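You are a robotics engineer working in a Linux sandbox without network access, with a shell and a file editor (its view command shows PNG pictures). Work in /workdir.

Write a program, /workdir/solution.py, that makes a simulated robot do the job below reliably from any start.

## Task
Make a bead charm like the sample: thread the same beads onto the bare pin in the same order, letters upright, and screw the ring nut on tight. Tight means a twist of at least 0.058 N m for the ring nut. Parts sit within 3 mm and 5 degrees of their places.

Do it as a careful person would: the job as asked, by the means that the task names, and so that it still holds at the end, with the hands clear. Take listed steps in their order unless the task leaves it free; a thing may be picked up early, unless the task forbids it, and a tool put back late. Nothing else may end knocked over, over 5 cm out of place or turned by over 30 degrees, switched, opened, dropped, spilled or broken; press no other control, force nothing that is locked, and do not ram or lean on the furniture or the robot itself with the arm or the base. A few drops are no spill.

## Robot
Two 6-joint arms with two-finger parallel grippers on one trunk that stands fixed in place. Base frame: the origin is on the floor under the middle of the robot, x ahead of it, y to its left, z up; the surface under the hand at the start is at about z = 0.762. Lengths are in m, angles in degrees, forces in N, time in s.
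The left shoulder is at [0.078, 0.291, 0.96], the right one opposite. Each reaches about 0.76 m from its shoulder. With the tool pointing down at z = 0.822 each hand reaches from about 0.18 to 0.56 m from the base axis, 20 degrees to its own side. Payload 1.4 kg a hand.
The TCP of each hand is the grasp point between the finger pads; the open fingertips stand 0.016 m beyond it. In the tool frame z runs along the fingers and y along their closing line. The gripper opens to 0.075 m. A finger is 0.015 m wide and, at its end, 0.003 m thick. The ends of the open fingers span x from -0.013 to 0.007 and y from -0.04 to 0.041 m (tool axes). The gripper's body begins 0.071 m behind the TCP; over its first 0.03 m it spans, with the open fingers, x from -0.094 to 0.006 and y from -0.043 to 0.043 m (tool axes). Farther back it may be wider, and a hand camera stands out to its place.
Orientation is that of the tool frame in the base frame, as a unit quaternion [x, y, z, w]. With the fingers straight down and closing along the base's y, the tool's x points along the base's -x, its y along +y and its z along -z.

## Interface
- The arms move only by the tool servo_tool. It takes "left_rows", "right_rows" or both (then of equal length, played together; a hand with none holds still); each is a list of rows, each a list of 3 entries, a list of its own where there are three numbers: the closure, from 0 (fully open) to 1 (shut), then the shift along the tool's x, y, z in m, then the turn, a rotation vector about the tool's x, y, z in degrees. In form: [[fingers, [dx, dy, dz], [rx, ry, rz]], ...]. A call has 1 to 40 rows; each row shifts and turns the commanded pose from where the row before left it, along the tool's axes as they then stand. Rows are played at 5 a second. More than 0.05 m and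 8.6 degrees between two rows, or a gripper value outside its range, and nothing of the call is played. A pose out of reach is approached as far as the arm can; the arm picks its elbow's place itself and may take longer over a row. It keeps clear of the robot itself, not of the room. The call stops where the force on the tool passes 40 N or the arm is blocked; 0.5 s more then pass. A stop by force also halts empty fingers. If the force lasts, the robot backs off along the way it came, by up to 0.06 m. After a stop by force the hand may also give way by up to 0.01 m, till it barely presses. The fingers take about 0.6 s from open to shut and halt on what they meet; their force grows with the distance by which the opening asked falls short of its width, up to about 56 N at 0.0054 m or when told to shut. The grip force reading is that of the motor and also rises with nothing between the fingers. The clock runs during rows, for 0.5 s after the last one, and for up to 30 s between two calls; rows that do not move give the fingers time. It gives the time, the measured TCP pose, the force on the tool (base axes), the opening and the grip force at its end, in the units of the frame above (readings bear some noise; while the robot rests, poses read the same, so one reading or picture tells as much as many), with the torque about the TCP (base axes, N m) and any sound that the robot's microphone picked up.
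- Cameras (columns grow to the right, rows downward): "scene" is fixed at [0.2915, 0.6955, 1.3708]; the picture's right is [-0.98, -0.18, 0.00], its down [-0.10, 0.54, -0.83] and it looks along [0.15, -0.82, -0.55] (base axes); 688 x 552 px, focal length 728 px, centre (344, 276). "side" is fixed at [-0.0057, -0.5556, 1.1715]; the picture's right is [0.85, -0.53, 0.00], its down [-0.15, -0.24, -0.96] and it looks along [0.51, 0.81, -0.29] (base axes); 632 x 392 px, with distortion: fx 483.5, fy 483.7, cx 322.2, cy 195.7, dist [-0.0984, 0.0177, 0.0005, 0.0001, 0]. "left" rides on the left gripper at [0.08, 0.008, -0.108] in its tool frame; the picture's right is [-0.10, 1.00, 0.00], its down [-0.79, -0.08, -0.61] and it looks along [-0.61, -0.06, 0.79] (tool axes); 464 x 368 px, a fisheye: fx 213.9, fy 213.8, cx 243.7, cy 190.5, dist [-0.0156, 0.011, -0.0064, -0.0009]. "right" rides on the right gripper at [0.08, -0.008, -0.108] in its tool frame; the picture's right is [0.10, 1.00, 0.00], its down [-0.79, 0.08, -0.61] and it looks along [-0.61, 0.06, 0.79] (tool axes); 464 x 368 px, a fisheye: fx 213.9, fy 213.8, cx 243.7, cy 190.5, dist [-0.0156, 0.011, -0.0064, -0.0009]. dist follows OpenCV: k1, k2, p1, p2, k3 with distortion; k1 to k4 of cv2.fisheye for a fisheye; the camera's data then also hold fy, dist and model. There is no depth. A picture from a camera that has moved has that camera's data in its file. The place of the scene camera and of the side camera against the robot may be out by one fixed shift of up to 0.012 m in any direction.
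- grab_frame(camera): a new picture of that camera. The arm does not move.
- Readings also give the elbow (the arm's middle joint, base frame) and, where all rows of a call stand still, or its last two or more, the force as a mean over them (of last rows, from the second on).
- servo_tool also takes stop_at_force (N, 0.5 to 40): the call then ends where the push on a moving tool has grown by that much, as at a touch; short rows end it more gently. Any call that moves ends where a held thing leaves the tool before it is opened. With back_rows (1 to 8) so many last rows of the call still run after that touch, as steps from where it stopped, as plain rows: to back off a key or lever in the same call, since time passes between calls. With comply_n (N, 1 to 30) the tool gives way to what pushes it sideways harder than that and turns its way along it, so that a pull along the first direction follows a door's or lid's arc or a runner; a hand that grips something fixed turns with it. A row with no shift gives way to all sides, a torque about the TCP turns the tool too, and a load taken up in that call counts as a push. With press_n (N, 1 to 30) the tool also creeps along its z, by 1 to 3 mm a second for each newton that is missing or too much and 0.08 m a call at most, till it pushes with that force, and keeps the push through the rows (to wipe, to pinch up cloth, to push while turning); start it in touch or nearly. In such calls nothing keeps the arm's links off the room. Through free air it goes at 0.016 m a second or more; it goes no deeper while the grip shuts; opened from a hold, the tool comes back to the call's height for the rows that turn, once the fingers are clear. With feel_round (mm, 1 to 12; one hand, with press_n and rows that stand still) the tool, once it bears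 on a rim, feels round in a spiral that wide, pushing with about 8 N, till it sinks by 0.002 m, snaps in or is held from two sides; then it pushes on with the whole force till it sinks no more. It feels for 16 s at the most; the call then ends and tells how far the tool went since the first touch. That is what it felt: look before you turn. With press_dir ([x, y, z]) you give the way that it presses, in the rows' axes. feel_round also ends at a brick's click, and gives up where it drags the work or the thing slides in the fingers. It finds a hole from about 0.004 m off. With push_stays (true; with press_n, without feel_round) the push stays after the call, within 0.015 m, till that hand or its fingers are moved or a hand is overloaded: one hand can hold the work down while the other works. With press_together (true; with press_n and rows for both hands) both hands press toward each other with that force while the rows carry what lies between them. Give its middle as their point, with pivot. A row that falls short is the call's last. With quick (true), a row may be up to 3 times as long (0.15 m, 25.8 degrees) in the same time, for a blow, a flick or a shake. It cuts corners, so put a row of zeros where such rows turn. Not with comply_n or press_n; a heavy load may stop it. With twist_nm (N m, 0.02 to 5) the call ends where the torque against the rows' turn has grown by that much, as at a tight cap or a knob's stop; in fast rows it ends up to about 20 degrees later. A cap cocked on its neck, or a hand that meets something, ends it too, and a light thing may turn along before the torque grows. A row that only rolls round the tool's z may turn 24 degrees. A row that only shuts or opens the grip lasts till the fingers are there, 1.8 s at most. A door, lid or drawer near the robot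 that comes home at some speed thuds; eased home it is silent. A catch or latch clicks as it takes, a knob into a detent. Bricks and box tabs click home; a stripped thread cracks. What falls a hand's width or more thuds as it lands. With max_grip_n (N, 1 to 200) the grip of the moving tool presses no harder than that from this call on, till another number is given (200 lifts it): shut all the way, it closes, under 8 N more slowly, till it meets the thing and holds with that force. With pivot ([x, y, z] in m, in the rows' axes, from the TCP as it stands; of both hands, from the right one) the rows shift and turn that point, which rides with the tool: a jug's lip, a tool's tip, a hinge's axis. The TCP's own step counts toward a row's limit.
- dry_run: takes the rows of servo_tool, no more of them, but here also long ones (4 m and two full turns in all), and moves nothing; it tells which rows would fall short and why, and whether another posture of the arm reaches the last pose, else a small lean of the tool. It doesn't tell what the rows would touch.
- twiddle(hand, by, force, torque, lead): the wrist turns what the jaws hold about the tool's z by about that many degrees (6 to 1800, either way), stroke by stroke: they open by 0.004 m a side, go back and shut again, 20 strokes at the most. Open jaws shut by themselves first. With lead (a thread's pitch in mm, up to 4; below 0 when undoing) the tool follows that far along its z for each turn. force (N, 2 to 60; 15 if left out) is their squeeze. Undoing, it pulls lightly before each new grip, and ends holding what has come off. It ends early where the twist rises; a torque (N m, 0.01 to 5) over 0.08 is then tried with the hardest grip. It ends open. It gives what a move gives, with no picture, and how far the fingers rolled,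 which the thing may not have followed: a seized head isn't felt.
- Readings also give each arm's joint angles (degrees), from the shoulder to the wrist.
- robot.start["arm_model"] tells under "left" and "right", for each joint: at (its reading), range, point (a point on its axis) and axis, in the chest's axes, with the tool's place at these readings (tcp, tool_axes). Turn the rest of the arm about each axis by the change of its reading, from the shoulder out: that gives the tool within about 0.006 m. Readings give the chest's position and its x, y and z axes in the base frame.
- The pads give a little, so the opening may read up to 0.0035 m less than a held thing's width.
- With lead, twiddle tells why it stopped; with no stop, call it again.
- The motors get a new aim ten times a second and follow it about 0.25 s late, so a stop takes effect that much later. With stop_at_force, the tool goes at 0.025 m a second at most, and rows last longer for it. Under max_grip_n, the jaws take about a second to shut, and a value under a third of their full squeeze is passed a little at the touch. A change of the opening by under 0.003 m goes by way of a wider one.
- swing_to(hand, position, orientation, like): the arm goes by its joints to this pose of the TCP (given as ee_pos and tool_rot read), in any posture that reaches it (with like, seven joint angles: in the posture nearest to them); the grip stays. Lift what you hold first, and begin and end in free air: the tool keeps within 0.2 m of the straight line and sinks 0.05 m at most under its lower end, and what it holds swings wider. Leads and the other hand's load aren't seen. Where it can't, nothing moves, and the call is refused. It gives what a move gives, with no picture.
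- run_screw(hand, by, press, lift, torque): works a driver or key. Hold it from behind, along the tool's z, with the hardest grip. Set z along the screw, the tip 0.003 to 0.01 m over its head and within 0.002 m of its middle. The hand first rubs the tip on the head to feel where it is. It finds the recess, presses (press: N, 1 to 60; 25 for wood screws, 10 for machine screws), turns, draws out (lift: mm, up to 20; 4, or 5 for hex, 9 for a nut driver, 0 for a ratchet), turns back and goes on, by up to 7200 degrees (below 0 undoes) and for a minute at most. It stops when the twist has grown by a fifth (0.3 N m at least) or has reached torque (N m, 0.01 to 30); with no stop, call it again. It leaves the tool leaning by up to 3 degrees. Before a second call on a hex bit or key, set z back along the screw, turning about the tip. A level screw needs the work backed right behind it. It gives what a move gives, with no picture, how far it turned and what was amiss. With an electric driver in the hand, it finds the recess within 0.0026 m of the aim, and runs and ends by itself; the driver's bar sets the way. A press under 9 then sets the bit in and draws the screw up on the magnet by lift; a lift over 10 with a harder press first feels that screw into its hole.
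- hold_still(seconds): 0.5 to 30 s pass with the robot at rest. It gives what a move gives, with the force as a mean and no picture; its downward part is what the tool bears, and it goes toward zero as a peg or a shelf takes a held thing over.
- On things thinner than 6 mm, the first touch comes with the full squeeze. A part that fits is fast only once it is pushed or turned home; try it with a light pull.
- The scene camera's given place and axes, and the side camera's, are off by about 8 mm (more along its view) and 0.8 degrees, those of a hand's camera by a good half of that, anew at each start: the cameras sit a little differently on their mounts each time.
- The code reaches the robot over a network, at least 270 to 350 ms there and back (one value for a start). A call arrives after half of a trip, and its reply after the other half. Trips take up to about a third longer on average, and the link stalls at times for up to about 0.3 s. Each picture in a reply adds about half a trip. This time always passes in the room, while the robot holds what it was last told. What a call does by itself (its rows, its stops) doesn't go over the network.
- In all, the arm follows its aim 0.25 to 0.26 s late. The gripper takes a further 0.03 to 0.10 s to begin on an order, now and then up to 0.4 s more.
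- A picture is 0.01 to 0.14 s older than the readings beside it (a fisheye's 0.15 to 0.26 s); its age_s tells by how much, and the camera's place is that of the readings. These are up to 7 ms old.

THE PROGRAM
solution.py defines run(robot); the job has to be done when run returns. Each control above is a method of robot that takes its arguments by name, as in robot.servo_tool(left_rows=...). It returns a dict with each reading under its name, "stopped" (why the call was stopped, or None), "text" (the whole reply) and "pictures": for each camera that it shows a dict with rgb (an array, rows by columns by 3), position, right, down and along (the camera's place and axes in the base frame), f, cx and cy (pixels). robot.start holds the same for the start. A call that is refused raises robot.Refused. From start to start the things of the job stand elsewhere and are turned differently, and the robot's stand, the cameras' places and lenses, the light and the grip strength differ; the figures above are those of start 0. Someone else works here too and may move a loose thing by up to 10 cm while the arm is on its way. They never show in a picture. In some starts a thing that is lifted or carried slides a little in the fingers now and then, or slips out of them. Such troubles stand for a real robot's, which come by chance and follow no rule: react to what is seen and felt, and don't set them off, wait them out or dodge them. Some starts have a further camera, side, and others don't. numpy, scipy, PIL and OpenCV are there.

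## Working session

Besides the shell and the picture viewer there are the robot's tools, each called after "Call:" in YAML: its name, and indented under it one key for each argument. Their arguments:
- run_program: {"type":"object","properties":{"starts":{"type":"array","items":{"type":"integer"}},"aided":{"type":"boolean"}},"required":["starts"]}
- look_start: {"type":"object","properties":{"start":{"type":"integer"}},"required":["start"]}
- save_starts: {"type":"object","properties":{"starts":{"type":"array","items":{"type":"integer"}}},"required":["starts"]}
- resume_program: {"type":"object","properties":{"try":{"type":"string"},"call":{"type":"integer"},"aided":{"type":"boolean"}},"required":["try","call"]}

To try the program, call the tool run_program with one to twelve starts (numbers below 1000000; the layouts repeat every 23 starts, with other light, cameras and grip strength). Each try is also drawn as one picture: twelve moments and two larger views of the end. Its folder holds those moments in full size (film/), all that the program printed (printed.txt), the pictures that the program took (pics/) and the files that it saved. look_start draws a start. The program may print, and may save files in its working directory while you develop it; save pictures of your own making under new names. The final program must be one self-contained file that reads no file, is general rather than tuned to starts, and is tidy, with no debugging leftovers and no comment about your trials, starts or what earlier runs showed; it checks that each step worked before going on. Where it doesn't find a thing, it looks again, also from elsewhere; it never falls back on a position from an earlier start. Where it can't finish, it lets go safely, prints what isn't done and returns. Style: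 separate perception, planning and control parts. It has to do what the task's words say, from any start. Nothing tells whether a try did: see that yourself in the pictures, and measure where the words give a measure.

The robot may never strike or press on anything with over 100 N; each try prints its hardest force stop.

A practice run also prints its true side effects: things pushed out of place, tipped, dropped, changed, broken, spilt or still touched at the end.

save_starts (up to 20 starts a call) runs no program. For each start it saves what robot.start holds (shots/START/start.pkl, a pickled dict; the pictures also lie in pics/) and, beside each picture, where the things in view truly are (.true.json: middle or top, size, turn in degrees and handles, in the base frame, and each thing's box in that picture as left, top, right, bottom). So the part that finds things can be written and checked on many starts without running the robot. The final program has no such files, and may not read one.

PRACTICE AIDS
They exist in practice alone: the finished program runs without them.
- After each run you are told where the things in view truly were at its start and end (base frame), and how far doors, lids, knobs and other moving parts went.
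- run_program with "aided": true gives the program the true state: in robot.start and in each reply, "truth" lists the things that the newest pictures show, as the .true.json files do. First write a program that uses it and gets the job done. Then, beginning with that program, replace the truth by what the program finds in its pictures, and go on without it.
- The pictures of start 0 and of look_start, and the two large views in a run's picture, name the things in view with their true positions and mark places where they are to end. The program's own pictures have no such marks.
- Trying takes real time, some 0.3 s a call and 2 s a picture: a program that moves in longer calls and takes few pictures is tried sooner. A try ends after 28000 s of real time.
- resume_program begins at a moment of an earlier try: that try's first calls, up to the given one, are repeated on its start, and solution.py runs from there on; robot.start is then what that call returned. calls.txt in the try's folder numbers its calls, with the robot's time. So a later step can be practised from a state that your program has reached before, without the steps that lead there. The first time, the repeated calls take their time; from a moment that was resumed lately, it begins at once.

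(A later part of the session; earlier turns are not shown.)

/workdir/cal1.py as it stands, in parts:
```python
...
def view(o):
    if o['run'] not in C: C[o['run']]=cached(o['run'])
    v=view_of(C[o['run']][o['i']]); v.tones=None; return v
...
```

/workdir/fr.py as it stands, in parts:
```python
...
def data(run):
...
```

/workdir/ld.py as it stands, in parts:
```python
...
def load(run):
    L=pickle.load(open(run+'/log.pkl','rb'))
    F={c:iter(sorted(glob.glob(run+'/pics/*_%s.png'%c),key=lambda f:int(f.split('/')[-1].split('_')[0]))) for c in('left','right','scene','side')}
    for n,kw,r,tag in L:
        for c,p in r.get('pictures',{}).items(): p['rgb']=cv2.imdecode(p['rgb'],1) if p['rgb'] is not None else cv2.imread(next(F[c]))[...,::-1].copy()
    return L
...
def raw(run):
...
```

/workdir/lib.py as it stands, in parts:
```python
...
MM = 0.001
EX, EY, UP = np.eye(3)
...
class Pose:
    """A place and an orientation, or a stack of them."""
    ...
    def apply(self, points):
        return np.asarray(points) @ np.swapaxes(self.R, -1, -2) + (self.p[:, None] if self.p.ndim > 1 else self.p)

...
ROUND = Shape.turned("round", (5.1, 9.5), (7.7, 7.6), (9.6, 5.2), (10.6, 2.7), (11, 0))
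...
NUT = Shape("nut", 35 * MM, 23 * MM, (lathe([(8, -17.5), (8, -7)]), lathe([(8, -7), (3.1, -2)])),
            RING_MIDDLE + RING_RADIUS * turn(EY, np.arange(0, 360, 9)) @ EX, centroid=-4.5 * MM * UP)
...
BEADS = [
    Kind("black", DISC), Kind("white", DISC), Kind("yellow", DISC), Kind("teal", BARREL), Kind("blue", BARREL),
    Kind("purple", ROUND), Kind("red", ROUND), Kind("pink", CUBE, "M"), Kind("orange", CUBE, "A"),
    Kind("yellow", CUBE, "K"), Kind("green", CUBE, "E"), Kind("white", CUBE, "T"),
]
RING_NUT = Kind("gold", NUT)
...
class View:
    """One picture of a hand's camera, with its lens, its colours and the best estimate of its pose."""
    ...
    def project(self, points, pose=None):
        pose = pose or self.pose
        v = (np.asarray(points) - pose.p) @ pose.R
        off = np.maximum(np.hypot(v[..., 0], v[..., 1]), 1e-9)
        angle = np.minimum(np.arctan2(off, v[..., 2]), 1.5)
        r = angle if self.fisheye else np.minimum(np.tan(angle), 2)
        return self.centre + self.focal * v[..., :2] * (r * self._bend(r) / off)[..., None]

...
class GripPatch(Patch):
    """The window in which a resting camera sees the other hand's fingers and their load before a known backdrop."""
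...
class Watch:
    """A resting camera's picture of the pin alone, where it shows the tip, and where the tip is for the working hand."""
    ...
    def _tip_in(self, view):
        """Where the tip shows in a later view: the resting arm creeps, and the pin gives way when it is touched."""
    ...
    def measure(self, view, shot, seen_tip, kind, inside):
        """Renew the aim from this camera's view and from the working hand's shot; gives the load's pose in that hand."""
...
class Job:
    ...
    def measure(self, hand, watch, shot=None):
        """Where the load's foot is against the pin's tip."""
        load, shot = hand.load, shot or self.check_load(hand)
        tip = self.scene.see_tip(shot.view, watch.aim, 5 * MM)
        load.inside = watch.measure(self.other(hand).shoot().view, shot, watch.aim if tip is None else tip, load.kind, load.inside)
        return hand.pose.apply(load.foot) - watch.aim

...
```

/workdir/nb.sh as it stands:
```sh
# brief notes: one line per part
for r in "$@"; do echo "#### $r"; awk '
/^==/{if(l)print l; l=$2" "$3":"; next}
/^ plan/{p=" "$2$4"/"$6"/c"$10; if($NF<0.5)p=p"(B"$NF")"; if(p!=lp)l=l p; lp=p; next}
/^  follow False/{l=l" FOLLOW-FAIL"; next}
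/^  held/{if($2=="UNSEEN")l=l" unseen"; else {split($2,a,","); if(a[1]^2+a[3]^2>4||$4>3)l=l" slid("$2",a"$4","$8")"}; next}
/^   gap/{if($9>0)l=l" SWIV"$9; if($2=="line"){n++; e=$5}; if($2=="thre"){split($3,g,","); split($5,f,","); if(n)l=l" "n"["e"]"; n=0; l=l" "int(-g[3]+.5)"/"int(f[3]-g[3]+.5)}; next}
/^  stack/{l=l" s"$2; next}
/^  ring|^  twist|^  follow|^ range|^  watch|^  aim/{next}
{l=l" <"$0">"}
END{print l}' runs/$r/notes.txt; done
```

```bash
cd /workdir && python3 - <<'EOF'
import pickle,numpy as np
L=pickle.load(open('runs/026_start0/log.pkl','rb'))
for i in range(570,590):
    n,kw,r,tag=L[i]
    rows=kw.get('right_rows') or kw.get('left_rows') or []
    print(i,n,tag[-18:],len(rows),{k:v for k,v in kw.items() if 'rows' not in k}, np.round(np.sum([x[2] for x in rows],0),1) if rows else '', np.round(r.get('right_joint angles',[]),0), r.get('right_contact_force'), (r.get('stopped') or '')[:150])
EOF
for s in 0 1 2 4 5 7 8 9 11 13 15 19; do echo -n "$s: "; sed -n '/^== ring/,$p' runs/026_start$s/notes.txt | grep "gap" | awk '{split($5,f,","); split($3,g,","); if($2=="thre") printf("[%.1f/%.1f] ", g[3], g[3]-f[3]); if ($2=="hove") printf("H%s ", $5)}' | cut -c1-200; echo; done
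```

```text
570 grab_frame thread 0 {'camera': 'left'}  [] None 
571 servo_tool start_nut 15 {'twist_nm': 0.15} [25.3  0.7 38.2] [ 46.  45.   0.  47.  62. 112.  42.] [-4.6, -4.7, -3.5] 
572 servo_tool start_nut 4 {} [0. 0. 0.] [ 46.  45.   0.  47.  62. 112.  42.] [0.3, -1.0, -0.1] 
573 servo_tool tighten/face_ring 11 {} [-33.  -15.1 -32.9] [ 48.  40.   0.  59.  52. 119.  42.] [4.8, 4.2, 1.1] 
574 grab_frame tighten/face_ring 0 {'camera': 'right'}  [] None 
575 servo_tool tighten/face_ring 19 {} [-76.7  -7.9 -76.9] [ 48.  40.   0.  59.  51. 119.  42.] [4.0, 4.4, 1.7] 
576 grab_frame tighten/face_ring 0 {'camera': 'right'}  [] None 
577 servo_tool tighten 1 {} [-0.7 -0.3 -0.2] [ 49.  38.   0.  59.  52. 119.  42.] [3.9, 5.0, 1.4] 
578 servo_tool tighten 1 {} [ 1.1  1.  -0.6] [ 49.  38.   0.  59.  52. 119.  42.] [3.3, 4.1, 1.1] 
579 servo_tool tighten 1 {} [ 0.6  0.6 -0.3] [ 49.  38.   0.  59.  52. 119.  42.] [4.0, 4.0, 1.7] 
580 servo_tool tighten 1 {} [ 0.6  0.6 -0.3] [ 49.  38.   0.  59.  52. 119.  42.] [4.2, 4.5, 1.2] 
581 servo_tool tighten 1 {} [ 0.6  0.6 -0.3] [ 49.  38.   0.  59.  52. 119.  42.] [4.0, 3.8, 1.2] 
582 servo_tool tighten 1 {} [ 0.6  0.6 -0.3] [ 49.  38.   0.  59.  52. 119.  42.] [4.7, 4.5, 1.4] 
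583 servo_tool tighten 1 {} [ 0.6  0.6 -0.3] [ 49.  38.   0.  59.  52. 119.  42.] [3.1, 4.0, 0.7] 
584 servo_tool tighten 5 {'max_grip_n': 12} [0. 0. 0.] [ 49.  38.   0.  60.  51. 119.  41.] [0.7, 0.8, -0.7] 
585 servo_tool tighten 7 {'twist_nm': 0.15} [13.2 -0.2 14.9] [ 49.  38.   0.  60.  51. 119.  41.] [0.9, 1.8, 0.4] 
586 servo_tool tighten 3 {} [0. 0. 0.] [ 49.  38.   0.  60.  51. 119.  41.] [1.6, 1.1, -0.3] 
587 servo_tool tighten/face_ring 18 {} [-78.   -8.2 -75.8] [ 49.  38.   0.  60.  51. 119.  41.] [1.7, 0.8, -0.5] 
588 grab_frame tighten/face_ring 0 {'camera': 'right'}  [] None 
589 servo_tool tighten/face_ring 18 {} [-77.5  -8.8 -75.5] [ 49.  38.   0.  60.  51. 119.  41.] [1.2, 1.3, -0.5] 
0: H0.1,-0.1,2.1 [-1.4/-3.5] [-2.8/-4.5] 

1: H0.9,1.1,2.0 [2.2/0.5] [-2.6/-4.5] 

2: H0.4,0.3,0.9 [4.9/3.5] [-1.2/-1.4] [0.6/-0.5] [-3.7/-4.4] 

4: H1.2,0.6,2.3 [-1.8/-4.5] [-2.4/-4.5] 

5: H0.7,-0.1,0.6 [-4.1/-4.5] 

7: H1.6,-1.2,2.8 [1.0/-1.5] [-1.7/-4.5] [4.2/1.5] [10.0/7.5] 

8: H0.2,-0.7,2.3 [-2.7/-4.4] 

9: H1.4,-0.3,1.5 [1.5/-0.5] [-3.7/-4.5] 

11: H1.1,0.2,2.1 [-2.6/-4.5] 

13: H-0.7,0.3,1.4 [-3.4/-4.5] 

15: H0.6,-0.8,2.2 

19: H0.5,-0.0,2.5 [-1.4/-4.5] [-1.7/-4.5] [-2.5/-4.5] 
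```

```bash
cd /workdir && python3 - <<'EOF'
import pickle,numpy as np,re
L=pickle.load(open('runs/026_start0/log.pkl','rb'))
for i in (567,571,573,575):
    n,kw,r,tag=L[i]
    print(i, r.get('right_joint angles'), r['right_ee_pos'], r['right_tool_rot'], r['text'][:420].replace('\n',' | '))
print(L[0][2]['arm_model']['right'])
EOF
cat src/12_arm.py
```

```text
# ======================================================================================
# Known beforehand: the robot's arms and hands
# ======================================================================================

SIDES = {"left": 1, "right": -1}
STAND_FRONT, STAND_TOP = 0.175, 0.845
FULL_OPENING = 75 * MM
FINGER_FRONT = 6 * MM
FINGER_Z = MM * np.array([16, 8, 0, -8, -16, -24, -32, -42, -55])
FINGER_BACK = MM * np.array([-3.1, -12.9, -21.1, -27.6, -34.3, -41, -62, -94, -94])
FINGER_THICKNESS = MM * np.array([2.85, 4.2, 5.7, 6.95, 9.7, 13.2, 16.4, 20.6, 25])
FINGER_CORNER = np.array([FINGER_FRONT, 0, FINGER_Z[0]])


def finger_sections(opening, z):
    """The corners (inner front, outer front, inner back) of both fingers at the depths z, in tool axes."""
    back, thickness = (np.interp(-z, -FINGER_Z, row) for row in (FINGER_BACK, FINGER_THICKNESS))
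    front, inner = np.full_like(z, FINGER_FRONT), np.full_like(z, opening / 2)
    recess = 0.0475 * (10.5 * MM - z)
    corners = np.array([[front, inner, z], [front, inner + thickness, z], [back, inner + recess, z]]).transpose(0, 2, 1)
    return np.array([corners, corners * (1, -1, 1)])


class Linkage:
    """One arm's kinematics: base yaw, three pitch joints, wrist yaw and tool roll."""
    AXES = np.array([UP, EY, EY, EY, EX, UP])
    LINKS = np.array([[0.02, 0, 0], [0, 0, 0.264], [-0.06, 0, 0.245], [0, 0, 0.074], [0, 0, 0], [0.044, 0, 0.1662]])
    LIMITS = np.array([[-140, 140], [-88, 118], [2, 175], [-88, 88], [-88, 88], [-118, 118]])
    MASSES = np.array([0, 1.4, 1.0, 0.45, 0.35, 0.6])

    def __init__(self, base):
        self.base = base

    def chain(self, joints):
        """The tool's pose, and a point on each joint's axis and that axis."""
        joints = np.asarray(joints, float)
        pose, pivots, axes = Pose(np.broadcast_to(self.base, joints.shape[:-1] + (3,))), [], []
        for index, (axis, link) in enumerate(zip(self.AXES, self.LINKS)):
            R = pose.R @ turn(axis, joints[..., index])
            pivots.append(pose.p)
            axes.append(R @ axis)
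            pose = Pose(pose.p + R @ link, R)
        return pose, np.stack(pivots, -2), np.stack(axes, -2)

    def tool(self, joints):
        return self.chain(joints)[0]

    def joints(self, tool):
        wrist = tool.p - tool.R @ self.LINKS[5] - self.base
        yaw = np.degrees(np.arctan2(wrist[..., 1], wrist[..., 0]))
        R = turn(UP, -yaw) @ tool.R
        pitch = np.arctan2(R[..., 0, 2], R[..., 2, 2]) % (2 * np.pi)
        out = np.hypot(wrist[..., 0], wrist[..., 1]) - self.LINKS[0, 0] - self.LINKS[3, 2] * np.sin(pitch)
        up = wrist[..., 2] - self.LINKS[3, 2] * np.cos(pitch)
        upper, fore = norm(self.LINKS[1]), norm(self.LINKS[2])
        bend = np.arccos(np.clip((out ** 2 + up ** 2 - upper ** 2 - fore ** 2) / (2 * upper * fore), -1, 1))
        shoulder = np.arctan2(out, up) - np.arctan2(fore * np.sin(bend), upper + fore * np.cos(bend))
        elbow = bend - np.arctan2(self.LINKS[2, 0], self.LINKS[2, 2])
        rest = [shoulder, elbow, pitch - shoulder - elbow, -np.arcsin(np.clip(R[..., 1, 2], -1, 1)),
                np.arctan2(R[..., 1, 0], R[..., 1, 1])]
        return np.stack([yaw, *np.degrees(rest)], -1)

    def leeway(self, joints):
        """Degrees left to the nearest joint limit or to the stretched elbow."""
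        to_limits = np.minimum(joints - self.LIMITS[:, 0], self.LIMITS[:, 1] - joints).min(-1)
        return np.minimum(to_limits, (joints[..., 2] - 24) / 2)

    def gravity_torques(self, joints):
        tool, pivots, axes = self.chain(joints)
        middles = (pivots + np.concatenate([pivots[..., 1:, :], (tool.p - 0.04 * tool.axis)[..., None, :]], -2)) / 2
        beyond = np.triu(np.ones((6, 6))) * self.MASSES
        moments = beyond @ middles - beyond.sum(1)[:, None] * pivots
        return np.sum(np.cross(moments, -9.81 * UP) * axes, -1)

Traceback (most recent call last):
  File "<stdin>", line 5, in <module>
KeyError: 'right_ee_pos'
```

```bash
cd /workdir && python3 - <<'EOF'
import pickle,numpy as np,re
L=pickle.load(open('runs/026_start0/log.pkl','rb'))
for i in (566,571,572,573,575,577):
    n,kw,r,tag=L[i]
    print(i, r.get('right_joint angles'), r.get('right_ee_pos'), r.get('right_tool_rot'), r['text'][:330].replace('\n',' | '))
print([ (j['range']) for j in L[0][2]['arm_model']['right']['joints']] if 'joints' in L[0][2]['arm_model']['right'] else L[0][2]['arm_model']['right'])
print(L[573][1]['right_rows'])
EOF
```

```text
566 None None None taken
571 [45.9, 45.3, 0.0, 46.6, 62.3, 112.4, 42.1] [0.4544, 0.0546, 0.9679] [0.011, 0.957, 0.015, 0.289] t: 819.9 | left_ee_pos: [0.3659, 0.1121, 0.9978] | left_tool_rot: [0.229, 0.868, -0.11, 0.427] | left_contact_force: [-0.3, 1.0, -0.4] | left_torque: [0.02, 0.04, 0.0] | left_opening: 0.0752 | left_grasp_force: 0.1 | left_joint angles: [32.5, -16.4, 0.0, 127.8, 16.2, 92.6, 1.7] | left_elbow: [0.0123, 0.3299, 1.2102] | right_ee_pos: [0.4544, 0.054
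572 [45.7, 45.3, 0.0, 46.6, 62.3, 112.3, 42.0] [0.4552, 0.0537, 0.9681] [0.013, 0.957, 0.016, 0.288] t: 823.0 | left_ee_pos: [0.3659, 0.1121, 0.9978] | left_tool_rot: [0.229, 0.868, -0.11, 0.427] | left_contact_force: [-0.4, 0.6, 0.0] | left_mean force: [-0.33, 0.39, 0.31] | left_torque: [-0.01, 0.08, -0.01] | left_opening: 0.0752 | left_grasp_force: 0.0 | left_joint angles: [32.5, -16.4, 0.0, 127.8, 16.2, 92.6, 1.7] | left_elbow: [0.0123, 0.329
573 [48.1, 39.7, 0.0, 58.6, 51.5, 118.6, 41.5] [0.4533, 0.0576, 0.9678] [0.01, 0.938, 0.008, 0.347] t: 824.5 | left_ee_pos: [0.3659, 0.1121, 0.9978] | left_tool_rot: [0.229, 0.868, -0.11, 0.427] | left_contact_force: [1.0, 0.5, 0.9] | left_torque: [0.06, 0.07, -0.01] | left_opening: 0.0752 | left_grasp_force: 0.0 | left_joint angles: [32.5, -16.4, 0.0, 127.9, 16.2, 92.6, 1.7] | left_elbow: [0.0123, 0.3299, 1.2102] | right_ee_pos: [0.4533, 0.057
575 [48.1, 39.7, 0.0, 58.7, 51.4, 118.6, 41.5] [0.4532, 0.0576, 0.9678] [0.01, 0.938, 0.008, 0.347] t: 828.1 | left_ee_pos: [0.3659, 0.1122, 0.9978] | left_tool_rot: [0.229, 0.868, -0.11, 0.427] | left_contact_force: [-0.3, 0.7, 0.8] | left_torque: [0.02, 0.06, -0.02] | left_opening: 0.0752 | left_grasp_force: 0.1 | left_joint angles: [32.5, -16.4, 0.0, 127.9, 16.2, 92.6, 1.7] | left_elbow: [0.0123, 0.3299, 1.2102] | right_ee_pos: [0.4532, 0.05
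577 [48.6, 38.5, 0.0, 59.1, 51.5, 118.7, 41.6] [0.4492, 0.0593, 0.976] [0.009, 0.936, 0.013, 0.351] t: 830.2 | left_ee_pos: [0.3659, 0.1122, 0.9978] | left_tool_rot: [0.229, 0.868, -0.11, 0.427] | left_contact_force: [-0.5, 1.0, 1.6] | left_torque: [0.04, 0.05, -0.02] | left_opening: 0.0752 | left_grasp_force: 0.1 | left_joint angles: [32.5, -16.3, 0.0, 127.9, 16.2, 92.6, 1.7] | left_elbow: [0.0123, 0.3299, 1.2102] | right_ee_pos: [0.4492, 0.05
{'at': [41.86, 13.04, 0.0, 80.06, 86.09, 89.43, 41.68], 'range': [[-148.0, 173.0], [-88.0, 118.0], [0.0, 0.0], [2.0, 175.0], [-88.0, 88.0], [2.0, 178.0], [-118.0, 118.0]], 'point': [[0.06, -0.3, -0.0409], [0.0749, -0.2866, 0.0], [0.0749, -0.2866, 0.0], [0.1192, -0.2469, 0.2572], [0.3039, -0.0815, 0.3039], [0.3341, -0.0544, 0.2304], [0.3048, -0.0802, 0.1946]], 'axis': [[0.0, 0.0, 1.0], [-0.6673, 0.7448, 0.0], [0.0, 0.0, 0.0], [-0.6673, 0.7448, 0.0], [-0.6673, 0.7448, 0.0], [-0.7447, -0.6672, -0.0141], [0.0039, 0.0169, -0.9999]], 'slides': [False, False, False, False, False, False, False], 'tcp': [0.2613, -0.0781, 0.0634], 'tool_axes': [[-1.0, -0.0032, -0.0039], [-0.0032, 0.9999, 0.0169], [0.0039, 0.0169, -0.9999]]}
[[0.4666666666666667, [-0.008176175855694412, 0.004505277180612652, -0.008365911231534962], [-1.118683444564044, -4.781977230554092, 0.10258239435307043]], [0.4666666666666667, [0.0024281437583181242, 0.0013942644146633376, -0.002056964030710595], [0.6155084134192362, -6.262766487912672, -0.29581378265978636]], [0.4666666666666667, [0.0026930681523215094, 0.0011659081625067097, -0.0021402112576442978], [-3.1885667375114233, -1.9594632529468612, -2.8540387129810143]], [0.4666666666666667, [-0.002193921510913688, -0.0030848035446129907, 0.001114544033830045], [-4.218242276346494, -0.3587624546130864, -4.289791780430322]],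 [0.4666666666666667, [-0.0007092769980654445, -0.0007085309423229061, -0.00026257349589225987], [-4.454709816328427, -0.3390057257275867, -4.528041752646791]], [0.4666666666666667, [-0.0006372307026900614, -0.0007589516576532937, -0.00025981392245377766], [-4.448601507976389, -0.3259574752595837, -4.529225537687435]], [0.4666666666666667, [-0.0005614671916736036, -0.0007935623325209529, -0.00024936726187829716], [-4.445648792814974, -0.31184731170691643, -4.5279777638744045]], [0.4666666666666667, [-0.0004857152362667261, -0.0008147692164252596, -0.00023165800078805976], [-4.445662701912299, -0.29799088016129244, -4.524268381725391]], [0.4666666666666667, [-0.00041310170369379673, -0.0008249411185415056, -0.00020709318585626635], [-4.448374575423788, -0.2855069825951682, -4.5181208152073316]], [0.4666666666666667, [-0.0001730513955086055, -0.0004151915098610237, -0.00010009832862878376], [-2.2259722192030953, -0.13881315639961567, -2.2559970493235424]], [0.4666666666666667, [-5.1272757843223715e-05, -0.00012482771059796338, -3.474078407589287e-05], [-0.6678340441805396, -0.04502519750345238, -0.6763993124345326]]]
```

```bash
cd /workdir && python3 - <<'EOF'
import pickle,numpy as np,re,glob,collections
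L=pickle.load(open('runs/026_start0/log.pkl','rb'))
print([l for l in L[575][2]['text'].split('\n') if not re.match(r'(left|right)_|t:|chest',l)], [k for k in L[575][2] if not re.match('left|right',k)])
C=collections.Counter()
for f in sorted(glob.glob('runs/026_*/log.pkl')):
    L=pickle.load(open(f,'rb'))
    for i,(n,kw,r,tag) in enumerate(L[1:]):
        for l in r['text'].split('\n'):
            if not re.match(r'(left|right)_|t:|chest|taken|truth',l): C[(re.sub(r'[-\d.]+','#',l)[:150],tag.split('/')[0])]+=1
for k,v in C.most_common(25): print(v,k)
EOF
sh nb.sh 026_start4 026_start5 026_start9 026_start11 026_start13 026_start15 026_start19 | grep -v "^black\|^teal\|^ <" | grep "<\|####" | cut -c1-330
```

```text
['right hand out of reach, approached as far as the arm can: row 1 (row 1: the arm would meet the other arm; short by 0.003 m and 4.0 degrees)', "right joints allow a turn about the tool's z of: [70.0, 0.0]"] ['stopped', 'text', 't', 'chest position', 'chest axes', 'truth', 'pictures']
1224 ("left joints allow a turn about the tool's z of: [#, #]", 'tighten')
1095 ("right joints allow a turn about the tool's z of: [#, #]", 'tighten')
1081 ("right joints allow a turn about the tool's z of: [#, #]", 'thread')
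981 ("left joints allow a turn about the tool's z of: [#, #]", 'thread')
872 ('right hand out of reach, approached as far as the arm can: row # (row #: the arm would meet the other arm; short by # m and # degrees)', 'tighten')
856 ("left joints allow a turn about the tool's z of: [#, #]", 'pick')
779 ("right joints allow a turn about the tool's z of: [#, #]", 'pick')
423 ('left hand out of reach, approached as far as the arm can: row # (row #: the arm would meet the other arm; short by # m and # degrees)', 'tighten')
395 ('stops so far: #', 'tighten')
269 ("left joints allow a turn about the tool's z of: [#, #]", 'drop_bead')
222 ("right joints allow a turn about the tool's z of: [#, #]", 'drop_bead')
204 ('head pan, tilt: [#, #]', 'tighten')
184 ('head pan, tilt: [#, #]', 'thread')
133 ('head pan, tilt: [#, #]', 'pick')
90 ("right joints allow a turn about the tool's z of: [#, #]", 'survey')
84 ("left joints allow a turn about the tool's z of: [#, #]", 'survey')
74 ("left joints allow a turn about the tool's z of: [#, #]", 'set_down')
74 ('head pan, tilt: [#, #]', 'drop_bead')
58 ("left joints allow a turn about the tool's z of: [#, #]", '')
57 ("right joints allow a turn about the tool's z of: [#, #]", '')
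55 ("left joints allow a turn about the tool's z of: [#, #]", 'post_watch')
54 ("right joints allow a turn about the tool's z of: [#, #]", 'post_watch')
48 ('stops so far: #, the hardest at # N', 'pick')
44 ("right joints allow a turn about the tool's z of: [#, #]", 'set_down')
33 ("right joints allow a turn about the tool's z of: [#, #]", 'recover')
#### 026_start4
orange letter: L81/40r10*/c21.3 L87/40r10*/c21.4 < > set_down> R45/35/c0.0 R79/35/c5.7 R77/35/c0.1 3[0.3,-0.9,-0.2] 6/5 11/11 s-0.72 s0.47
ring nut: L-21/35/c0.1 L-58/35/c5.9 L-65/35/c0.7 slid(-1.7,0.1,-2.1,a0,t1) 2[0.9,1.2,2.9] 2/5 4[1.7,1.6,1.7] 2/5 < > look_at> <  ROUTE 3 5.8,3.5,423.1> < read btEKAMwp 0.12> <end t 1509.10 calls 829 cpu 228>
#### 026_start5
yellow letter: R88/45r10/c4.0 R86/45r10/c3.4 FOLLOW-FAIL 2[-0.3,0.2,1.6] 8/9 10/11 s0.26 s-0.82 < > jog> s-0.95 s0.39
orange letter: L74/-0r-10*/c23.6 L72/-0r-10*/c24.5 < > set_down> R135/35/c0.5 R84/35/c6.1 R84/35/c0.1 3[0.5,0.5,0.5] 7/8 11/11 s0.29 s-0.54 < > jog> s-0.62 s0.33
white disc: L-80/35/c0.1 1[-0.3,0.2,1.6] 6/8 9/11 s0.61 s-0.36 < > jog> s-0.46 s0.58
ring nut: R46/30/c1.4 L-16/30/c8.7 L-24/30/c3.5 3[0.8,-0.0,1.1] 4/5 < > look_at> < read btEKAMwp 0.23> <end t 1526.10 calls 828 cpu 222>
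#### 026_start9
yellow letter: L-71/35r-10/c6.7 L-78/35r-10*/c28.8 < > set_down> R-30/-25/c4.5 R-29/-25/c5.4 1[-0.2,-0.4,0.1] 8/9 11/11 s-0.96 s0.53
pink letter: L-1/35/c2.9 < gone> < > look_at> R48/45r10/c7.9(B0.46) < gone> R61/40*/c267.3(B0.43) < > confirm> < > look_at> < gone> L-59/40r-10/c5.7(B0.46) L-59/40r-10/c7.1 2[-0.2,0.0,0.4] 7/6 10/11 s0.77 s-0.39 < > jog> s0.75 s-0.45 < > jog> s-0.74 s0.59
white disc: L82/35/c0.5 L82/35/c2.5 2[0.2,-0.2,1.2] 7/8 9/11 s0.71 s0.70 < > jog> s0.71 s0.71 < > jog> s0.72 s0.71 < > jog> s0.71 s0.71 < > jog> s0.72 s0.68 < > jog> s0.73 s0.69 < > jog> s0.73 s0.71 < > jog> s0.72 s0.71 < > jog> s0.73 s0.68 < > jog> s0.72 s0.70 s0.64
ring nut: L-40/30/c2.3 L-44/30/c4.5 <!! check_load Setback the ring nut isn't held as it should be> < > recover> < > look_at> L-21/30/c5.2(B0.46) R130/45/c8.8 R127/45/c2.9 <!! check_load Setback the ring nut isn't held as it should be> < > recover> < > look_at> L-58/30/c9.4(B0.46) L-62/30/c6.9 4[1.1,-0.2,1.1] -1/1 2[1.4,0.2,1.2]
#### 026_start11
orange letter: L-28/35/c0.0 L-28/35/c24.2 < > set_down> L-120/-25/c4.5 L-117/-25/c5.4 <!! pick Setback the fingers can't get down to the orange letter bead> < > recover> L-107/-15/c13.3 L-104/-15/c12.6 <  TOUCH 6.10> slid(0.4,-0.4,3.5,a0,t90) 3[-0.2,-0.2,-0.1] 6/6 10/10 s-0.95 s0.50
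white disc: L-50/35/c0.0 2[-0.2,0.8,0.6] 1/0 2[-0.1,0.2,-0.5] 4/1 11/11 s0.78 s-0.39 < > jog> s-0.05 s0.26
ring nut: R62/30/c1.9 R55/30/c1.8 2[0.3,0.5,1.6] 3/5 <EXC RuntimeError('call cap')> <end t 1409.00 calls 951 cpu 207>
#### 026_start13
orange letter: L-12/40/c1.3 L-9/40/c5.1 1[-0.1,0.4,0.6] 8/10 10/11 s0.31 s-0.53 < > jog> s-0.96 s0.44
white disc: L-10/35/c0.0 2[-0.5,0.4,0.2] 6/6 10/11 s0.77 s-0.31 < > jog> s0.68 s-0.34 < > jog> s-0.36 s0.39
ring nut: R58/35r-10*/c19.4 L-46/50/c16.0 L-52/50/c3.0 4[-0.6,-0.3,1.4] 3/5 < > look_at> < read btEKAMwp 0.22> <end t 1544.70 calls 870 cpu 238>
#### 026_start15
green letter: R68/40*/c26.4 R67/40*/c27.8 < > set_down> L-45/35/c0.0 L-6/45/c6.8 L-6/45/c0.9 1[0.0,-0.0,1.1] 5/6 10/11 s-0.95 s0.46
orange letter: L-26/-20/c16.7 L-25/-20/c17.0 <  TOUCH 8.60> < > set_down> R90/35/c0.1 R89/35/c0.1 3[-0.9,-0.4,1.5] 4/5 13/15 s-0.69 s0.55
pink letter: L3/5r-10*/c25.9 L-4/5r-10*/c27.3 < > set_down> R60/35/c0.0 R61/35/c0.3 3[-0.6,-0.3,1.8] 0/0 2[-0.3,-0.2,1.5] 6/9 8/11 s0.47 s-0.69 < > jog> s0.48 s-0.71 < > jog> s-0.83 s0.66
white disc: L61/35r-10/c4.6 L70/30/c14.5 2[0.4,-0.5,2.2] -2/0 2[0.3,0.3,2.8] 6/9 7/9 s0.57 s0.25 < > jog> s0.57 s0.17 < > jog> s0.57 s0.07 < > jog> s0.56 s0.01 < > jog> s0.57 s-0.02 < > jog> s0.57 s-0.05 < > jog> s0.56 s-0.11 < > jog> s0.56 s-0.14 < > jog> s0.56 s-0.18 < > jog> s0.55 s-0.20 s0.69
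ring nut: L-53/35/c2.8 L-53/35/c3.5 <!! check_load Setback the ring nut isn't held as it should be> < > recover> < > look_at> R113/35/c2.0(B0.46) R116/35/c2.4 slid(-1.6,-0.2,-2.0,a0,t1) <!! check_load Setback the ring nut isn't held as it should be> < > recover> < > set_down> <!! travel Setback stopped in row 11 (right hand): th
#### 026_start19
yellow letter: R102/40/c0.3 R101/40/c0.5 slid(-1.7,0.8,-1.9,a180,t2) < > set_down> R-60/-25/c4.7 R118/-20/c11.1 R121/-20/c5.2 <  TOUCH 6.00> 1[-0.1,0.2,1.4] 7/8 12/13 s-0.96 s0.53
pink letter: R64/-5r-20*/c30.9 R66/-15r-20*/c43.2 < > set_down> R75/35/c0.2 < gone> L-14/45/c1.8(B0.46) L-15/45/c1.6 1[0.2,-0.1,0.7] -3/-2 2[-0.3,1.0,1.2] 7/8 9/11 s0.61 s-0.81 < > jog> s-0.79 s0.54
ring nut: R-19/30r10/c6.8 R-16/30r10/c9.4 2[0.7,0.5,3.1] 1/5 4[0.6,-0.4,2.8] 2/5 4[1.1,-2.7,1.9] 3/5 <EXC RuntimeError('call cap')> <end t 1402.30 calls 951 cpu 235>
```

```bash
cd /workdir && python3 - <<'EOF'
import pickle,numpy as np,re,glob,collections
for f in sorted(glob.glob('runs/026_*/log.pkl')):
    L=pickle.load(open(f,'rb')); out=[]
    for i,(n,kw,r,tag) in enumerate(L):
        if kw.get('max_grip_n')==25:
            s='left' if 'left_rows' in kw else 'right'; o=r[s+'_opening']*1e3
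            if o<12 or o>26: out.append('%d:%.1f>%s'%(i,o,','.join('%.1f'%(q[2][s+'_opening']*1e3) for q in L[i+1:i+5] if s+'_opening' in q[2])))
    print(f[9:17],out)
EOF
sed -n '/^== ring/,$p' runs/026_start15/notes.txt | cut -c1-150 | head -28;  sed -n '/^== ring/,$p' runs/026_start8/notes.txt | cut -c1-130 | head -30; grep -A12 "^== white" runs/026_start15/notes.txt | tail -1; grep "stack" runs/026_start15/notes.txt | tail -24 | head -3;  grep "stack" runs/026_start9/notes.txt | tail -24 | head -3
```

```text
start0/l ['485:3.2>3.2,3.2', '503:3.6>3.6,3.6']
start1/l ['490:3.4>3.4,3.4']
start11/ ['493:3.4>3.4,3.4']
start13/ ['511:3.4>3.4,3.4']
start15/ ['326:27.6>27.6,27.6', '801:3.3>21.6,21.6,21.6,21.6', '820:3.7>3.7,3.7', '943:4.0>3.6,3.6']
start19/ ['265:5.4>4.8,4.8', '491:3.8>3.8,3.8']
start2/l ['510:3.3>21.6,21.6,75.2', '535:3.4>21.5,21.5,74.8', '554:3.6>21.8,21.8,74.6', '566:3.3>21.4,21.4,74.6', '579:3.5>21.6,21.6,74.8', '619:3.5>3.5,3.5']
start4/l ['498:3.5>3.5,3.5']
start5/l ['484:3.8>3.8,3.8']
start7/l ['698:3.4>22.6,22.6,75.1', '720:3.2>3.2,3.2', '880:0.2>34.0,34.0,75.0', '939:0.0>22.1,22.1,75.0']
start8/l ['530:3.0>22.1,22.1,75.1', '551:3.5>22.7,22.7,74.5', '566:3.4>3.1,3.1', '593:3.5>22.6,22.6,22.6,22.6', '611:3.2>3.2,3.2']
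start9/l ['601:3.5>21.6,21.6,21.6,21.6', '624:3.6>22.4,22.4,74.8', '641:3.7>3.7,3.7']
== ring nut t 1160.00 cpu 205
 plan L az -53 lean 35 eff 35 cost 2.8 at 379.0,79.1,781.0 err 8.0,-14.9,2.0 y137 t0 / y141 t0 B 0.75
 plan L az -53 lean 35 eff 35 cost 3.5 at 378.9,78.1,779.6 err 7.9,-15.9,0.6 y137 t0 / y141 t0 B 0.64
  follow True err 8.0,-16.0,0.6 y137 t0 B 0.70
  follow True err 8.2,-15.9,0.6 y137 t0 B 0.82
!! check_load Setback the ring nut isn't held as it should be
 > recover
 > look_at
 plan R az 113 lean 35 eff 35 cost 2.0 at 379.5,76.6,780.0 err 8.5,-15.4,1.0 y123 t0 / y130 t0 B 0.46
 plan R az 116 lean 35 eff 35 cost 2.4 at 379.4,76.4,779.5 err 8.4,-15.6,0.5 y126 t0 / y130 t0 B 0.74
  follow True err 8.5,-15.7,0.5 y126 t0 B 0.79
  follow True err 8.4,-15.5,0.4 y126 t0 B 0.86
  held -1.6,-0.2,-2.0 turn 0 t0 / y119 t1 B 0.87 cost 54.0 op 3.70
  held -0.2,-0.0,-0.2 turn 0 t1 / y119 t0 B 0.87 cost 74.0 op 3.70
  watch d 270 aside -73 off -0.9,-0.4,-1.5 clar 0.49
   gap hove 4.9,-1.8,14.7 err 0.6,-0.8,2.2 slide 4.0 swiv 0 t0 y42 t1 pin t0  n 831
  aim 0.0
   gap line -1.4,0.3,1.2 err -0.1,-0.3,1.7 slide 0.4 swiv 0 t2 y43 t1 pin t0  n 840
   gap line -1.3,0.7,3.4 err -0.1,0.1,1.9 slide 0.1 swiv 0 t2 y43 t1 pin t0  n 849
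!! check_load Setback the ring nut isn't held as it should be
 > recover
 > set_down
!! travel Setback stopped in row 11 (right hand): the force on the tool passed its limit at 40 N (the readings are from after the stop); the commanded
 > look_at
 > sweep
 > sweep
 plan R az 64 lean 40r10* eff 40 cost 22.1 at 532.6,63.8,778.9 err 152.6,70.8,4.9 y144 t0 / y122 t90 B 0.55
  ROUTE 3 127.3,1.5,4.1
== ring nut t 711.30 cpu 147
 plan L az -33 lean 50r10 eff 50 cost 5.0 at 437.1,-0.2,780.0 err -12.9,-9.2,1.0 y147 t0 / y-164 t0 B 0.68
 plan L az -47 lean 45r10 eff 45 cost 7.7 at 436.7,-1.0,779.5 err -13.3,-10.0,0.5 y-47 t0 / y-164 t0 B 0.66
  follow True err -12.7,-9.6,0.4 y-49 t0 B 0.44
  follow False err -12.7,-9.6,0.4 y-49 t0 B 0.22
!! check_load Setback the ring nut isn't held as it should be
 > recover
 > look_at
 plan R az -57 lean 45r10 eff 45 cost 9.4 at 446.5,-6.8,779.4 err -14.5,-9.8,0.4 y-57 t0 / y130 t0 B 0.29
 plan R az -53 lean 45r10 eff 45 cost 13.4 at 447.6,-2.8,779.3 err -13.4,-5.8,0.3 y-53 t0 / y130 t0 B 0.55
  follow True err -13.1,-5.5,0.4 y-52 t0 B 0.70
  follow True err -12.8,-5.9,0.4 y-52 t0 B 0.81
!! check_load Setback the ring nut isn't held as it should be
 > recover
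 > look_at
  ROUTE 3 -10.3,-10.3,11.9
 plan L az -53 lean 45r20* eff 45 cost 28.8 at 454.8,-4.2,779.4 err -12.2,-9.2,0.4 y-53 t0 / y130 t0 B 0.25
 plan L az -55 lean 45r20* eff 45 cost 28.5 at 454.9,-4.0,779.4 err -12.1,-9.0,0.4 y-55 t0 / y130 t0 B 0.68
  follow True err -12.0,-9.1,0.4 y-56 t0 B 0.69
  follow True err -11.9,-9.3,0.3 y-59 t0 B 0.81
 > set_down
 plan L az -30 lean 35 eff 35 cost 0.0 at 422.0,59.0,782.3 err -13.0,-6.0,3.3 y-30 t0 / y151 t0 B 1.00
 plan L az -32 lean 35 eff 35 cost 1.8 at 422.0,58.1,779.5 err -13.0,-6.9,0.5 y-42 t0 / y151 t0 B 0.62
  follow True err -12.8,-7.5,0.5 y-35 t0 B 0.63
  follow True err -12.5,-7.9,0.5 y-32 t0 B 0.72
!! check_load Setback the ring nut isn't held as it should be
 > recover
 > look_at
 plan R az -28 lean 35 eff 35 cost 0.4 at 424.7,56.5,779.0 err -11.3,-8.5,-0.0 y-28 t0 / y157 t0 B 0.49
 plan R az -30 lean 35 eff 35 cost 0.5 at 424.3,57.7,779.4 err -11.7,-7.3,0.4 y-30 t0 / y157 t0 B 0.63
  aim 0.5
  stack 0.66 true z 887.00 y-45 t0
  stack 0.57 true z 902.00 y144 t0
  stack 0.25 true z 902.00 y144 t0
  stack 0.59 true z 887.00 y144 t0
  stack 0.71 true z 902.00 y-63 t0
  stack 0.70 true z 902.00 y-63 t0
```

```bash
cd /workdir && cat we4.py ld.py; sed -n 1,128p src/24_match.py
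```

```text
from we import *
import lib
def tipfit(view, expected, reach, T, headroom=5*MM):
    cell, length = 0.25 * MM, 26 * MM
    sideways = unit(np.cross(UP, expected - view.pose.p))
    xs, zs = np.arange(-reach - 5 * MM, reach + 5 * MM, cell), np.arange(-reach - length, reach + headroom, cell)
    points = expected + xs[:, None] * sideways + zs[:, None, None] * UP
    pixels = view.project(points)
    strip = np.log(sample(view.rgb, pixels) + 20)
    pixel = 1 / view.scale(expected) / cell
    across, upward = (np.linalg.norm(ndimage.gaussian_filter(strip, (0.7 * pixel, 0.4 * pixel, 0), order=order), axis=-1) * pixel for order in ((0, 1, 0), (1, 0, 0)))
    across, upward = (view.is_clear(pixels) * slope / (slope + 0.08) for slope in (across, upward))
    half = round(PIN_RADIUS / cell)
    def aside(image, cells): return np.roll(image, cells, axis=1), np.roll(image, -cells, axis=1)
    band = np.minimum(*aside(across, half)) - 0.5 * np.minimum(*aside(across, half + round(2.5 * pixel)))
    end = ndimage.uniform_filter1d(upward, half, axis=1) - np.minimum(*aside(upward, 2 * half))
    sums = np.cumsum(band, axis=0)
    def mean_below(distance): return (sums - np.roll(sums, round(distance / cell), axis=0)) * cell / distance
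    score = mean_below(length) + 0.6 * mean_below(4 * MM) - 0.6 * mean_below(-headroom) + 0.3 * end
    off = np.hypot(xs, zs[:, None]) / reach
    s=np.where(off < 1, score - 0.1 * off ** 2, -1); best = np.unravel_index(np.argmax(s), score.shape)
    far_rim = THREAD_RADIUS * np.tan(np.arcsin(unit(view.pose.p - expected)[2]))
    res=[]
    for t in T:
        w=np.exp((s-s.max())/t)*(np.linalg.norm(points-points[best],axis=-1)<2.5*MM); res.append(np.tensordot(w,points)/w.sum()-far_rim*UP)
    return res, score[best]
def follow(b,v,tip,half=5*MM):
    side=unit(np.cross(UP,tip-v.pose.p)); pts=tip+np.arange(-half,half+1e-6,0.5*MM)[:,None,None]*side-np.arange(3,25)[:,None]*MM*UP
    shifts=np.arange(-5,5.01,0.1)*MM
    a=np.log(sample(b.rgb,b.project(pts))+20); c=np.log(sample(v.rgb,v.project(pts+shifts[:,None,None,None]*side))+20)
    d=c-a; d-=np.median(d,axis=1,keepdims=True)
    cost=np.log1p(np.sum(d*d,-1)/0.1**2).mean((1,2))+0.1*(shifts/(5*MM))**2
    return tip+shifts[np.argmin(cost)]*side
T=(1e-4,0.03,0.07,0.15)
def ev(a):
    run,Q=a; Q={q['i']:q for q in Q}; out=[]; bt={}
    for i,(d,b,v,shot) in enumerate(recs(run)):
        if i not in Q: continue
        q=Q[i]; Watch(b,d['tip'],True,d['aim']).place(v)
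        if d['back'] not in bt: bt[d['back']]=tipfit(b,d['tip'],4*MM,T)[0]
        cur=tipfit(v,d['tip'],5*MM,T)[0]; own=tipfit(shot.view,d['aim'],5*MM,T)[0]; sh=follow(b,v,d['tip'])-d['tip']
        true=np.array(d['truth']['centre'])-np.r_[d['pin']['centre'][:2],PIN_TIP_Z]; Z=turn(UP,-azimuth_of(shot.hand))
        def err(wt,st,z):
            (right, down), (own_right, own_down) = picture_axes(v, d['tip']), picture_axes(shot.view, d['aim'])
            right, own_right = (unit(np.cross(UP, np.cross(*axes))) for axes in ((right, down), (own_right, own_down)))
            w=q['load']-np.r_[wt[:2],z]
            return Z@(np.linalg.solve([right, own_right, down],[right@w,own_right@(q['middle']-st),down@w])-true)*1e3
        B=bt[d['back']]
        out.append((q['cnt'],d['kind'],[[err(wt,own[t],B[t][2]) for wt in (B[t],B[t]+sh,cur[t],(B[t]+sh+cur[t])/2)] for t in range(len(T))]))
    return out
if __name__=='__main__':
    from multiprocessing import Pool
    with Pool(2) as p: R=sum(p.map(ev,pickle.load(open('we3.pkl','rb')).items()),[])
    pickle.dump(R,open('we4.pkl','wb'))
    E=np.array([r[2] for r in R]); c=np.array([r[0] for r in R]); ok=np.abs(E[:,0,1]).max(1)<5; print(len(R),(~ok).sum())
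    for nm,m in(('early',c<3),('late',c>=8)):
        for t in range(len(T)): print(nm,T[t],' | '.join('%s %s'%(n,np.sqrt((E[m&ok,t,j]**2).mean(0)).round(2)) for j,n in enumerate(('back','reg','cur','mix'))),'mean reg',E[m&ok,t,1].mean(0))
import glob,pickle,cv2,numpy as np
def load(run):
    L=pickle.load(open(run+'/log.pkl','rb'))
    F={c:iter(sorted(glob.glob(run+'/pics/*_%s.png'%c),key=lambda f:int(f.split('/')[-1].split('_')[0]))) for c in('left','right','scene','side')}
    for n,kw,r,tag in L:
        for c,p in r.get('pictures',{}).items(): p['rgb']=cv2.imdecode(p['rgb'],1) if p['rgb'] is not None else cv2.imread(next(F[c]))[...,::-1].copy()
    return L
import glob
from lib import *
np.set_printoptions(precision=2,suppress=True,linewidth=170)
RUNS=sorted(glob.glob('runs/005_*')+glob.glob('runs/006_*'),key=lambda r:int(r.split('start')[1]))
def raw(run):
    "start reply, [(side, picture, last reply, tag, truth)]"
    L=load(run); last=L[0][2]; out=[]; T={t['name']:t for t in last.get('truth',[])}
    for n,kw,r,tag in L[1:]:
        if 'left_ee_pos' in r: last=r
        for t in r.get('truth',[]) or []: T[t['name']]=t
        for c,p in r.get('pictures',{}).items(): out.append((c,p,last,tag,dict(T)))
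    return L[0][2],out
# ======================================================================================
# Perception: a part's pose, by drawing the part and matching the drawing to a picture
# ======================================================================================

@dataclass(eq=False)
class Match:
    """A fitted pose; `cost` ranks fits in one patch, `gain` is the share of the part's contrast that is explained."""
    kind: Kind
    pose: Pose
    cost: float = np.inf
    gain: float = 0.0
    off_colour: float = 0.0

    @property
    def belief(self):
        return self.gain / (1 + (self.off_colour / 0.3) ** 4)


def by_cost(match):
    return match.cost


def by_odds(match):
    """Like `by_cost`, but slow to believe that a part stands on its head."""
    return match.cost * (1.15 if match.pose.axis[2] < -0.5 and not match.kind.shape.is_round else 1)


def descend(errors, change, steps, rounds):
    """Lessen a sum of squared errors by Gauss-Newton along some steps; gives the change and that sum."""
    now = errors(change)
    for _ in range(rounds):
        slopes = np.stack([errors(change + one) - now for one in steps], axis=1)
        move = -np.linalg.solve(slopes.T @ slopes, slopes.T @ now) @ steps
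        trials = [(errors(change + share * move), change + share * move) for share in (0.5, 1.3, 3)]
        better, moved = min(trials, key=lambda trial: trial[0] @ trial[0])
        settled = better @ better > now @ now - 0.1
        if better @ better < now @ now:
            now, change = better, moved
        if settled:
            break
    return change, now @ now


def picture_axes(view, point):
    """The directions in which a point would move straight right and straight down in the picture."""
    return (shortest_turn(view.pose.axis, point - view.pose.p) @ view.pose.R).T[:2]


def scan_shifts(view, point, reach):
    """Shifts of a point, two pixels apart, within a reach or within a pair of them along the picture's right and down."""
    stride = 2 / view.scale(point)
    marks = np.arange(-(np.max(reach) // stride), np.max(reach) // stride + 1) * stride
    return np.array([shift for shift in product(marks, repeat=2) if norm(np.divide(shift, reach)) <= 1]) @ picture_axes(view, point)


class Patch:
    """The window of a picture in which a part of some hue is sought, with the ground behind the part filled in."""
    GAMMA, BLUR, INK = 2.2, 1.0, 0.08
    OUTLIER, NOISE = 0.12, 0.3

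    def __init__(self, view, centre, radius, hue, core=13.5 * MM, usable=True):
        """The part is taken to lie within the radius, and any pixel within `core` to be part of it."""
        self.view, self.blur, self.unveiled, self.veil = view, self.BLUR, 1.0, 0.0
        middle, size = view.project(centre), radius * view.scale(centre)
        limits = np.array(view.clear.shape[::-1]) - 1
        low, high = (np.clip(middle + side * (size + 6), 0, limits).astype(int) for side in (-1, 1))
        self.window = np.s_[low[1]:high[1] + 1, low[0]:high[0] + 1]
        self.grid = np.dstack(np.mgrid[self.window][::-1]).astype(np.float32)
        self.offsets = np.float32((self.grid - middle) / size)
        self.usable = (view.framed & usable)[self.window]
        self.near = self.usable & (np.linalg.norm(self.offsets, axis=-1) < 1 + 2 / size)
        light = view.rgb[self.window] ** self.GAMMA
        self.exposure = light.mean() + 1
        self.light = light / self.exposure
        likeness = view.likeness(hue, self.window) * self.near * view.clear[self.window]
        self.colour = unit(np.tensordot(likeness ** 2 * np.exp(-3 * np.sum(self.offsets ** 2, axis=-1)), self.light) + 1e-6)
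        like = likeness > 0.5
        if hue in ("black", "white"):
            like &= ~ndimage.binary_propagation(like & grown(~self.near, 1), mask=like)
        own = grown(like, 2) | (np.linalg.norm(self.offsets, axis=-1) * radius < core)
        self._cut_out(ndimage.binary_fill_holes(own), self.near)

    def _cut_out(self, hidden, matched):
        nearest = ndimage.distance_transform_edt(hidden | ~self.usable, return_distances=False, return_indices=True)
        filled = cv2.GaussianBlur(self.light[tuple(nearest)], (0, 0), 0.8)
        self.ground = np.where(hidden[..., None], filled, self.light)[matched]
        self.pixels, self.colours = self.grid[matched], self.light[matched]
        self.weights = (cv2.GaussianBlur(self.light, (0, 0), 1)[matched].mean(1, keepdims=True) + 0.05) ** -0.5 / self.GAMMA
        u, v = self.offsets[matched].T
        self.shading = np.stack([np.ones_like(u), u, v, u * u, u * v, v * v], axis=1)

    def tighten(self, match, margin=2.5):
        """Take the ground from just outside a match's outline."""
        outside = self._outside(match.kind.shape, match.pose, self.grid.reshape(-1, 2)).min(0).reshape(self.near.shape)
        self._cut_out(outside < margin, self.near & (outside < margin + 2))

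    @staticmethod
    def _beyond(polygons, pixels):
        """How far each pixel lies outside each convex polygon, and the polygons' least widths."""
        normals = unit(np.roll(polygons, -1, axis=1) - polygons)[..., ::-1] * (1, -1)
        normals *= np.sign(np.sum((polygons - polygons.mean(1, keepdims=True)) * normals, axis=-1, keepdims=True))
        offsets = np.sum(polygons * normals, axis=-1, keepdims=True)
        widths = (offsets - normals @ polygons.transpose(0, 2, 1)).max(-1).min(-1)
        return (np.float32(normals) @ pixels.T - np.float32(offsets)).max(1), np.float32(widths)[:, None]

    def _outside_hull(self, points, pixels):
        outline = cv2.convexHull(np.float32(self.view.project(points)))
        return self._beyond(outline.reshape(1, -1, 2).astype(float), pixels)[0][0]

    def _outside(self, shape, pose, pixels):
        """How far each pixel lies outside each piece of the shape."""
        distances = [self._outside_hull(pose.apply(piece), pixels) for piece in shape.pieces]
        if shape.wire is not None:
            x, y = np.float32(self.view.project(pose.apply(shape.wire))).T[..., None]
            nearest = np.sqrt(((x - pixels[:, 0]) ** 2 + (y - pixels[:, 1]) ** 2).min(0))
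            distances.append(nearest - WIRE_RADIUS * self.view.scale(pose.p))
        return np.float32(distances)

    def _cover(self, outside):
        x = outside / np.float32(self.blur)
        return 0.5 - 0.5 * np.tanh(x * (0.798 + 0.0357 * x * x))

    def _marks(self, marks, pose):
        """The cover of each of the marks that face the camera."""
        eye, covers = pose.inverse().apply(self.view.pose.p), []
        for normal, polygons in marks:
            if normal @ (eye - polygons[0, 0]) > 0:
                beyond, widths = self._beyond(self.view.project(pose.apply(polygons)), self.pixels)
```

```bash
cd /workdir && cat > wn.py <<'EOF'
"""watcher measurements of a run, rebuilt"""
import sys,pickle
from ld import *
def P(t): return Pose(*t)
class Arm: pass
def recs(run,kind=None):
    st,pics=raw(run); D=pickle.load(open(run+'/data.pkl','rb'))
    for d in D:
        if kind is not None and d['kind'] not in kind: continue
        def V(i,pose=None):
            c,p,last,tag,T=pics[i]; v=View(p,last[c+'_opening'])
            if pose: v.pose=P(pose)
            return v
        b=V(d['back'],d['wcam']); v=V(d['pic']); own=V(d['pic']-1,d['hcam'])
        shot=Arm(); shot.view=own; shot.hand=P(d['hand']); shot.arm=Arm(); shot.arm.mount=P(d['mount'])
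        yield d,b,v,shot
def crop(view,centre,draw,size=30,k=6):
    m=view.project(centre).astype(int); s=int(size); lo=m-s
    im=cv2.resize(np.uint8(cv2.copyMakeBorder(view.rgb,s,s,s,s,0)[m[1]:m[1]+2*s,m[0]:m[0]+2*s]),None,fx=k,fy=k,interpolation=cv2.INTER_CUBIC)
    for pts,col,hull in draw:
        px=((view.project(pts)-lo+0.5)*k-0.5).reshape(-1,2)
        if hull: cv2.polylines(im,[np.int32(cv2.convexHull(np.float32(px)))],True,col,1)
        else: [cv2.circle(im,tuple(np.int32(q)),1,col,-1) for q in px]
    return im[::-1,::-1]
KINDS=BEADS+[RING_NUT]
if __name__=='__main__':
    ims=[]
    for s in sys.argv[1].split(','):
        run='runs/026_start'+s; R=list(recs(run,[len(BEADS)])); row=[]
        for d,b,v,shot in (R[1],R[-1]):
            w=Watch(b,d['tip'],d['aim'],True,True); got={}
            f=GripPatch.fit
            def g(self,*a): r=f(self,*a); got['load']=r[0]; return r
            GripPatch.fit=g; ins=w.measure(v,shot,d['seen'],RING_NUT,P(d['inside'])); GripPatch.fit=f
            L=got['load']; top=Pose(w._tip_in(v)+(0.9175-0.936)*UP)
            dr=[(L.apply(q),(0,255,0),1) for q in NUT.pieces]+[(L.apply(NUT.wire),(0,255,0),0),(top.apply(ROUND.points),(255,255,0),1)]
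            row.append(crop(v,d['tip']+5*MM*UP,dr,26,6))
            if len(row)==1: row.append(crop(v,d['tip']+5*MM*UP,[],26,6)); row.insert(0,crop(b,d['tip']+5*MM*UP,[(Pose(d['tip']+(0.9175-0.936)*UP).apply(ROUND.points),(255,255,0),1),(d['tip'][None],(255,0,0),0)],26,6))
        ims.append(np.hstack(row))
    cv2.imwrite('v/a.png',np.vstack(ims)[...,::-1])
EOF
python3 wn.py 19,0,4,5
```

```text
(no output)
```

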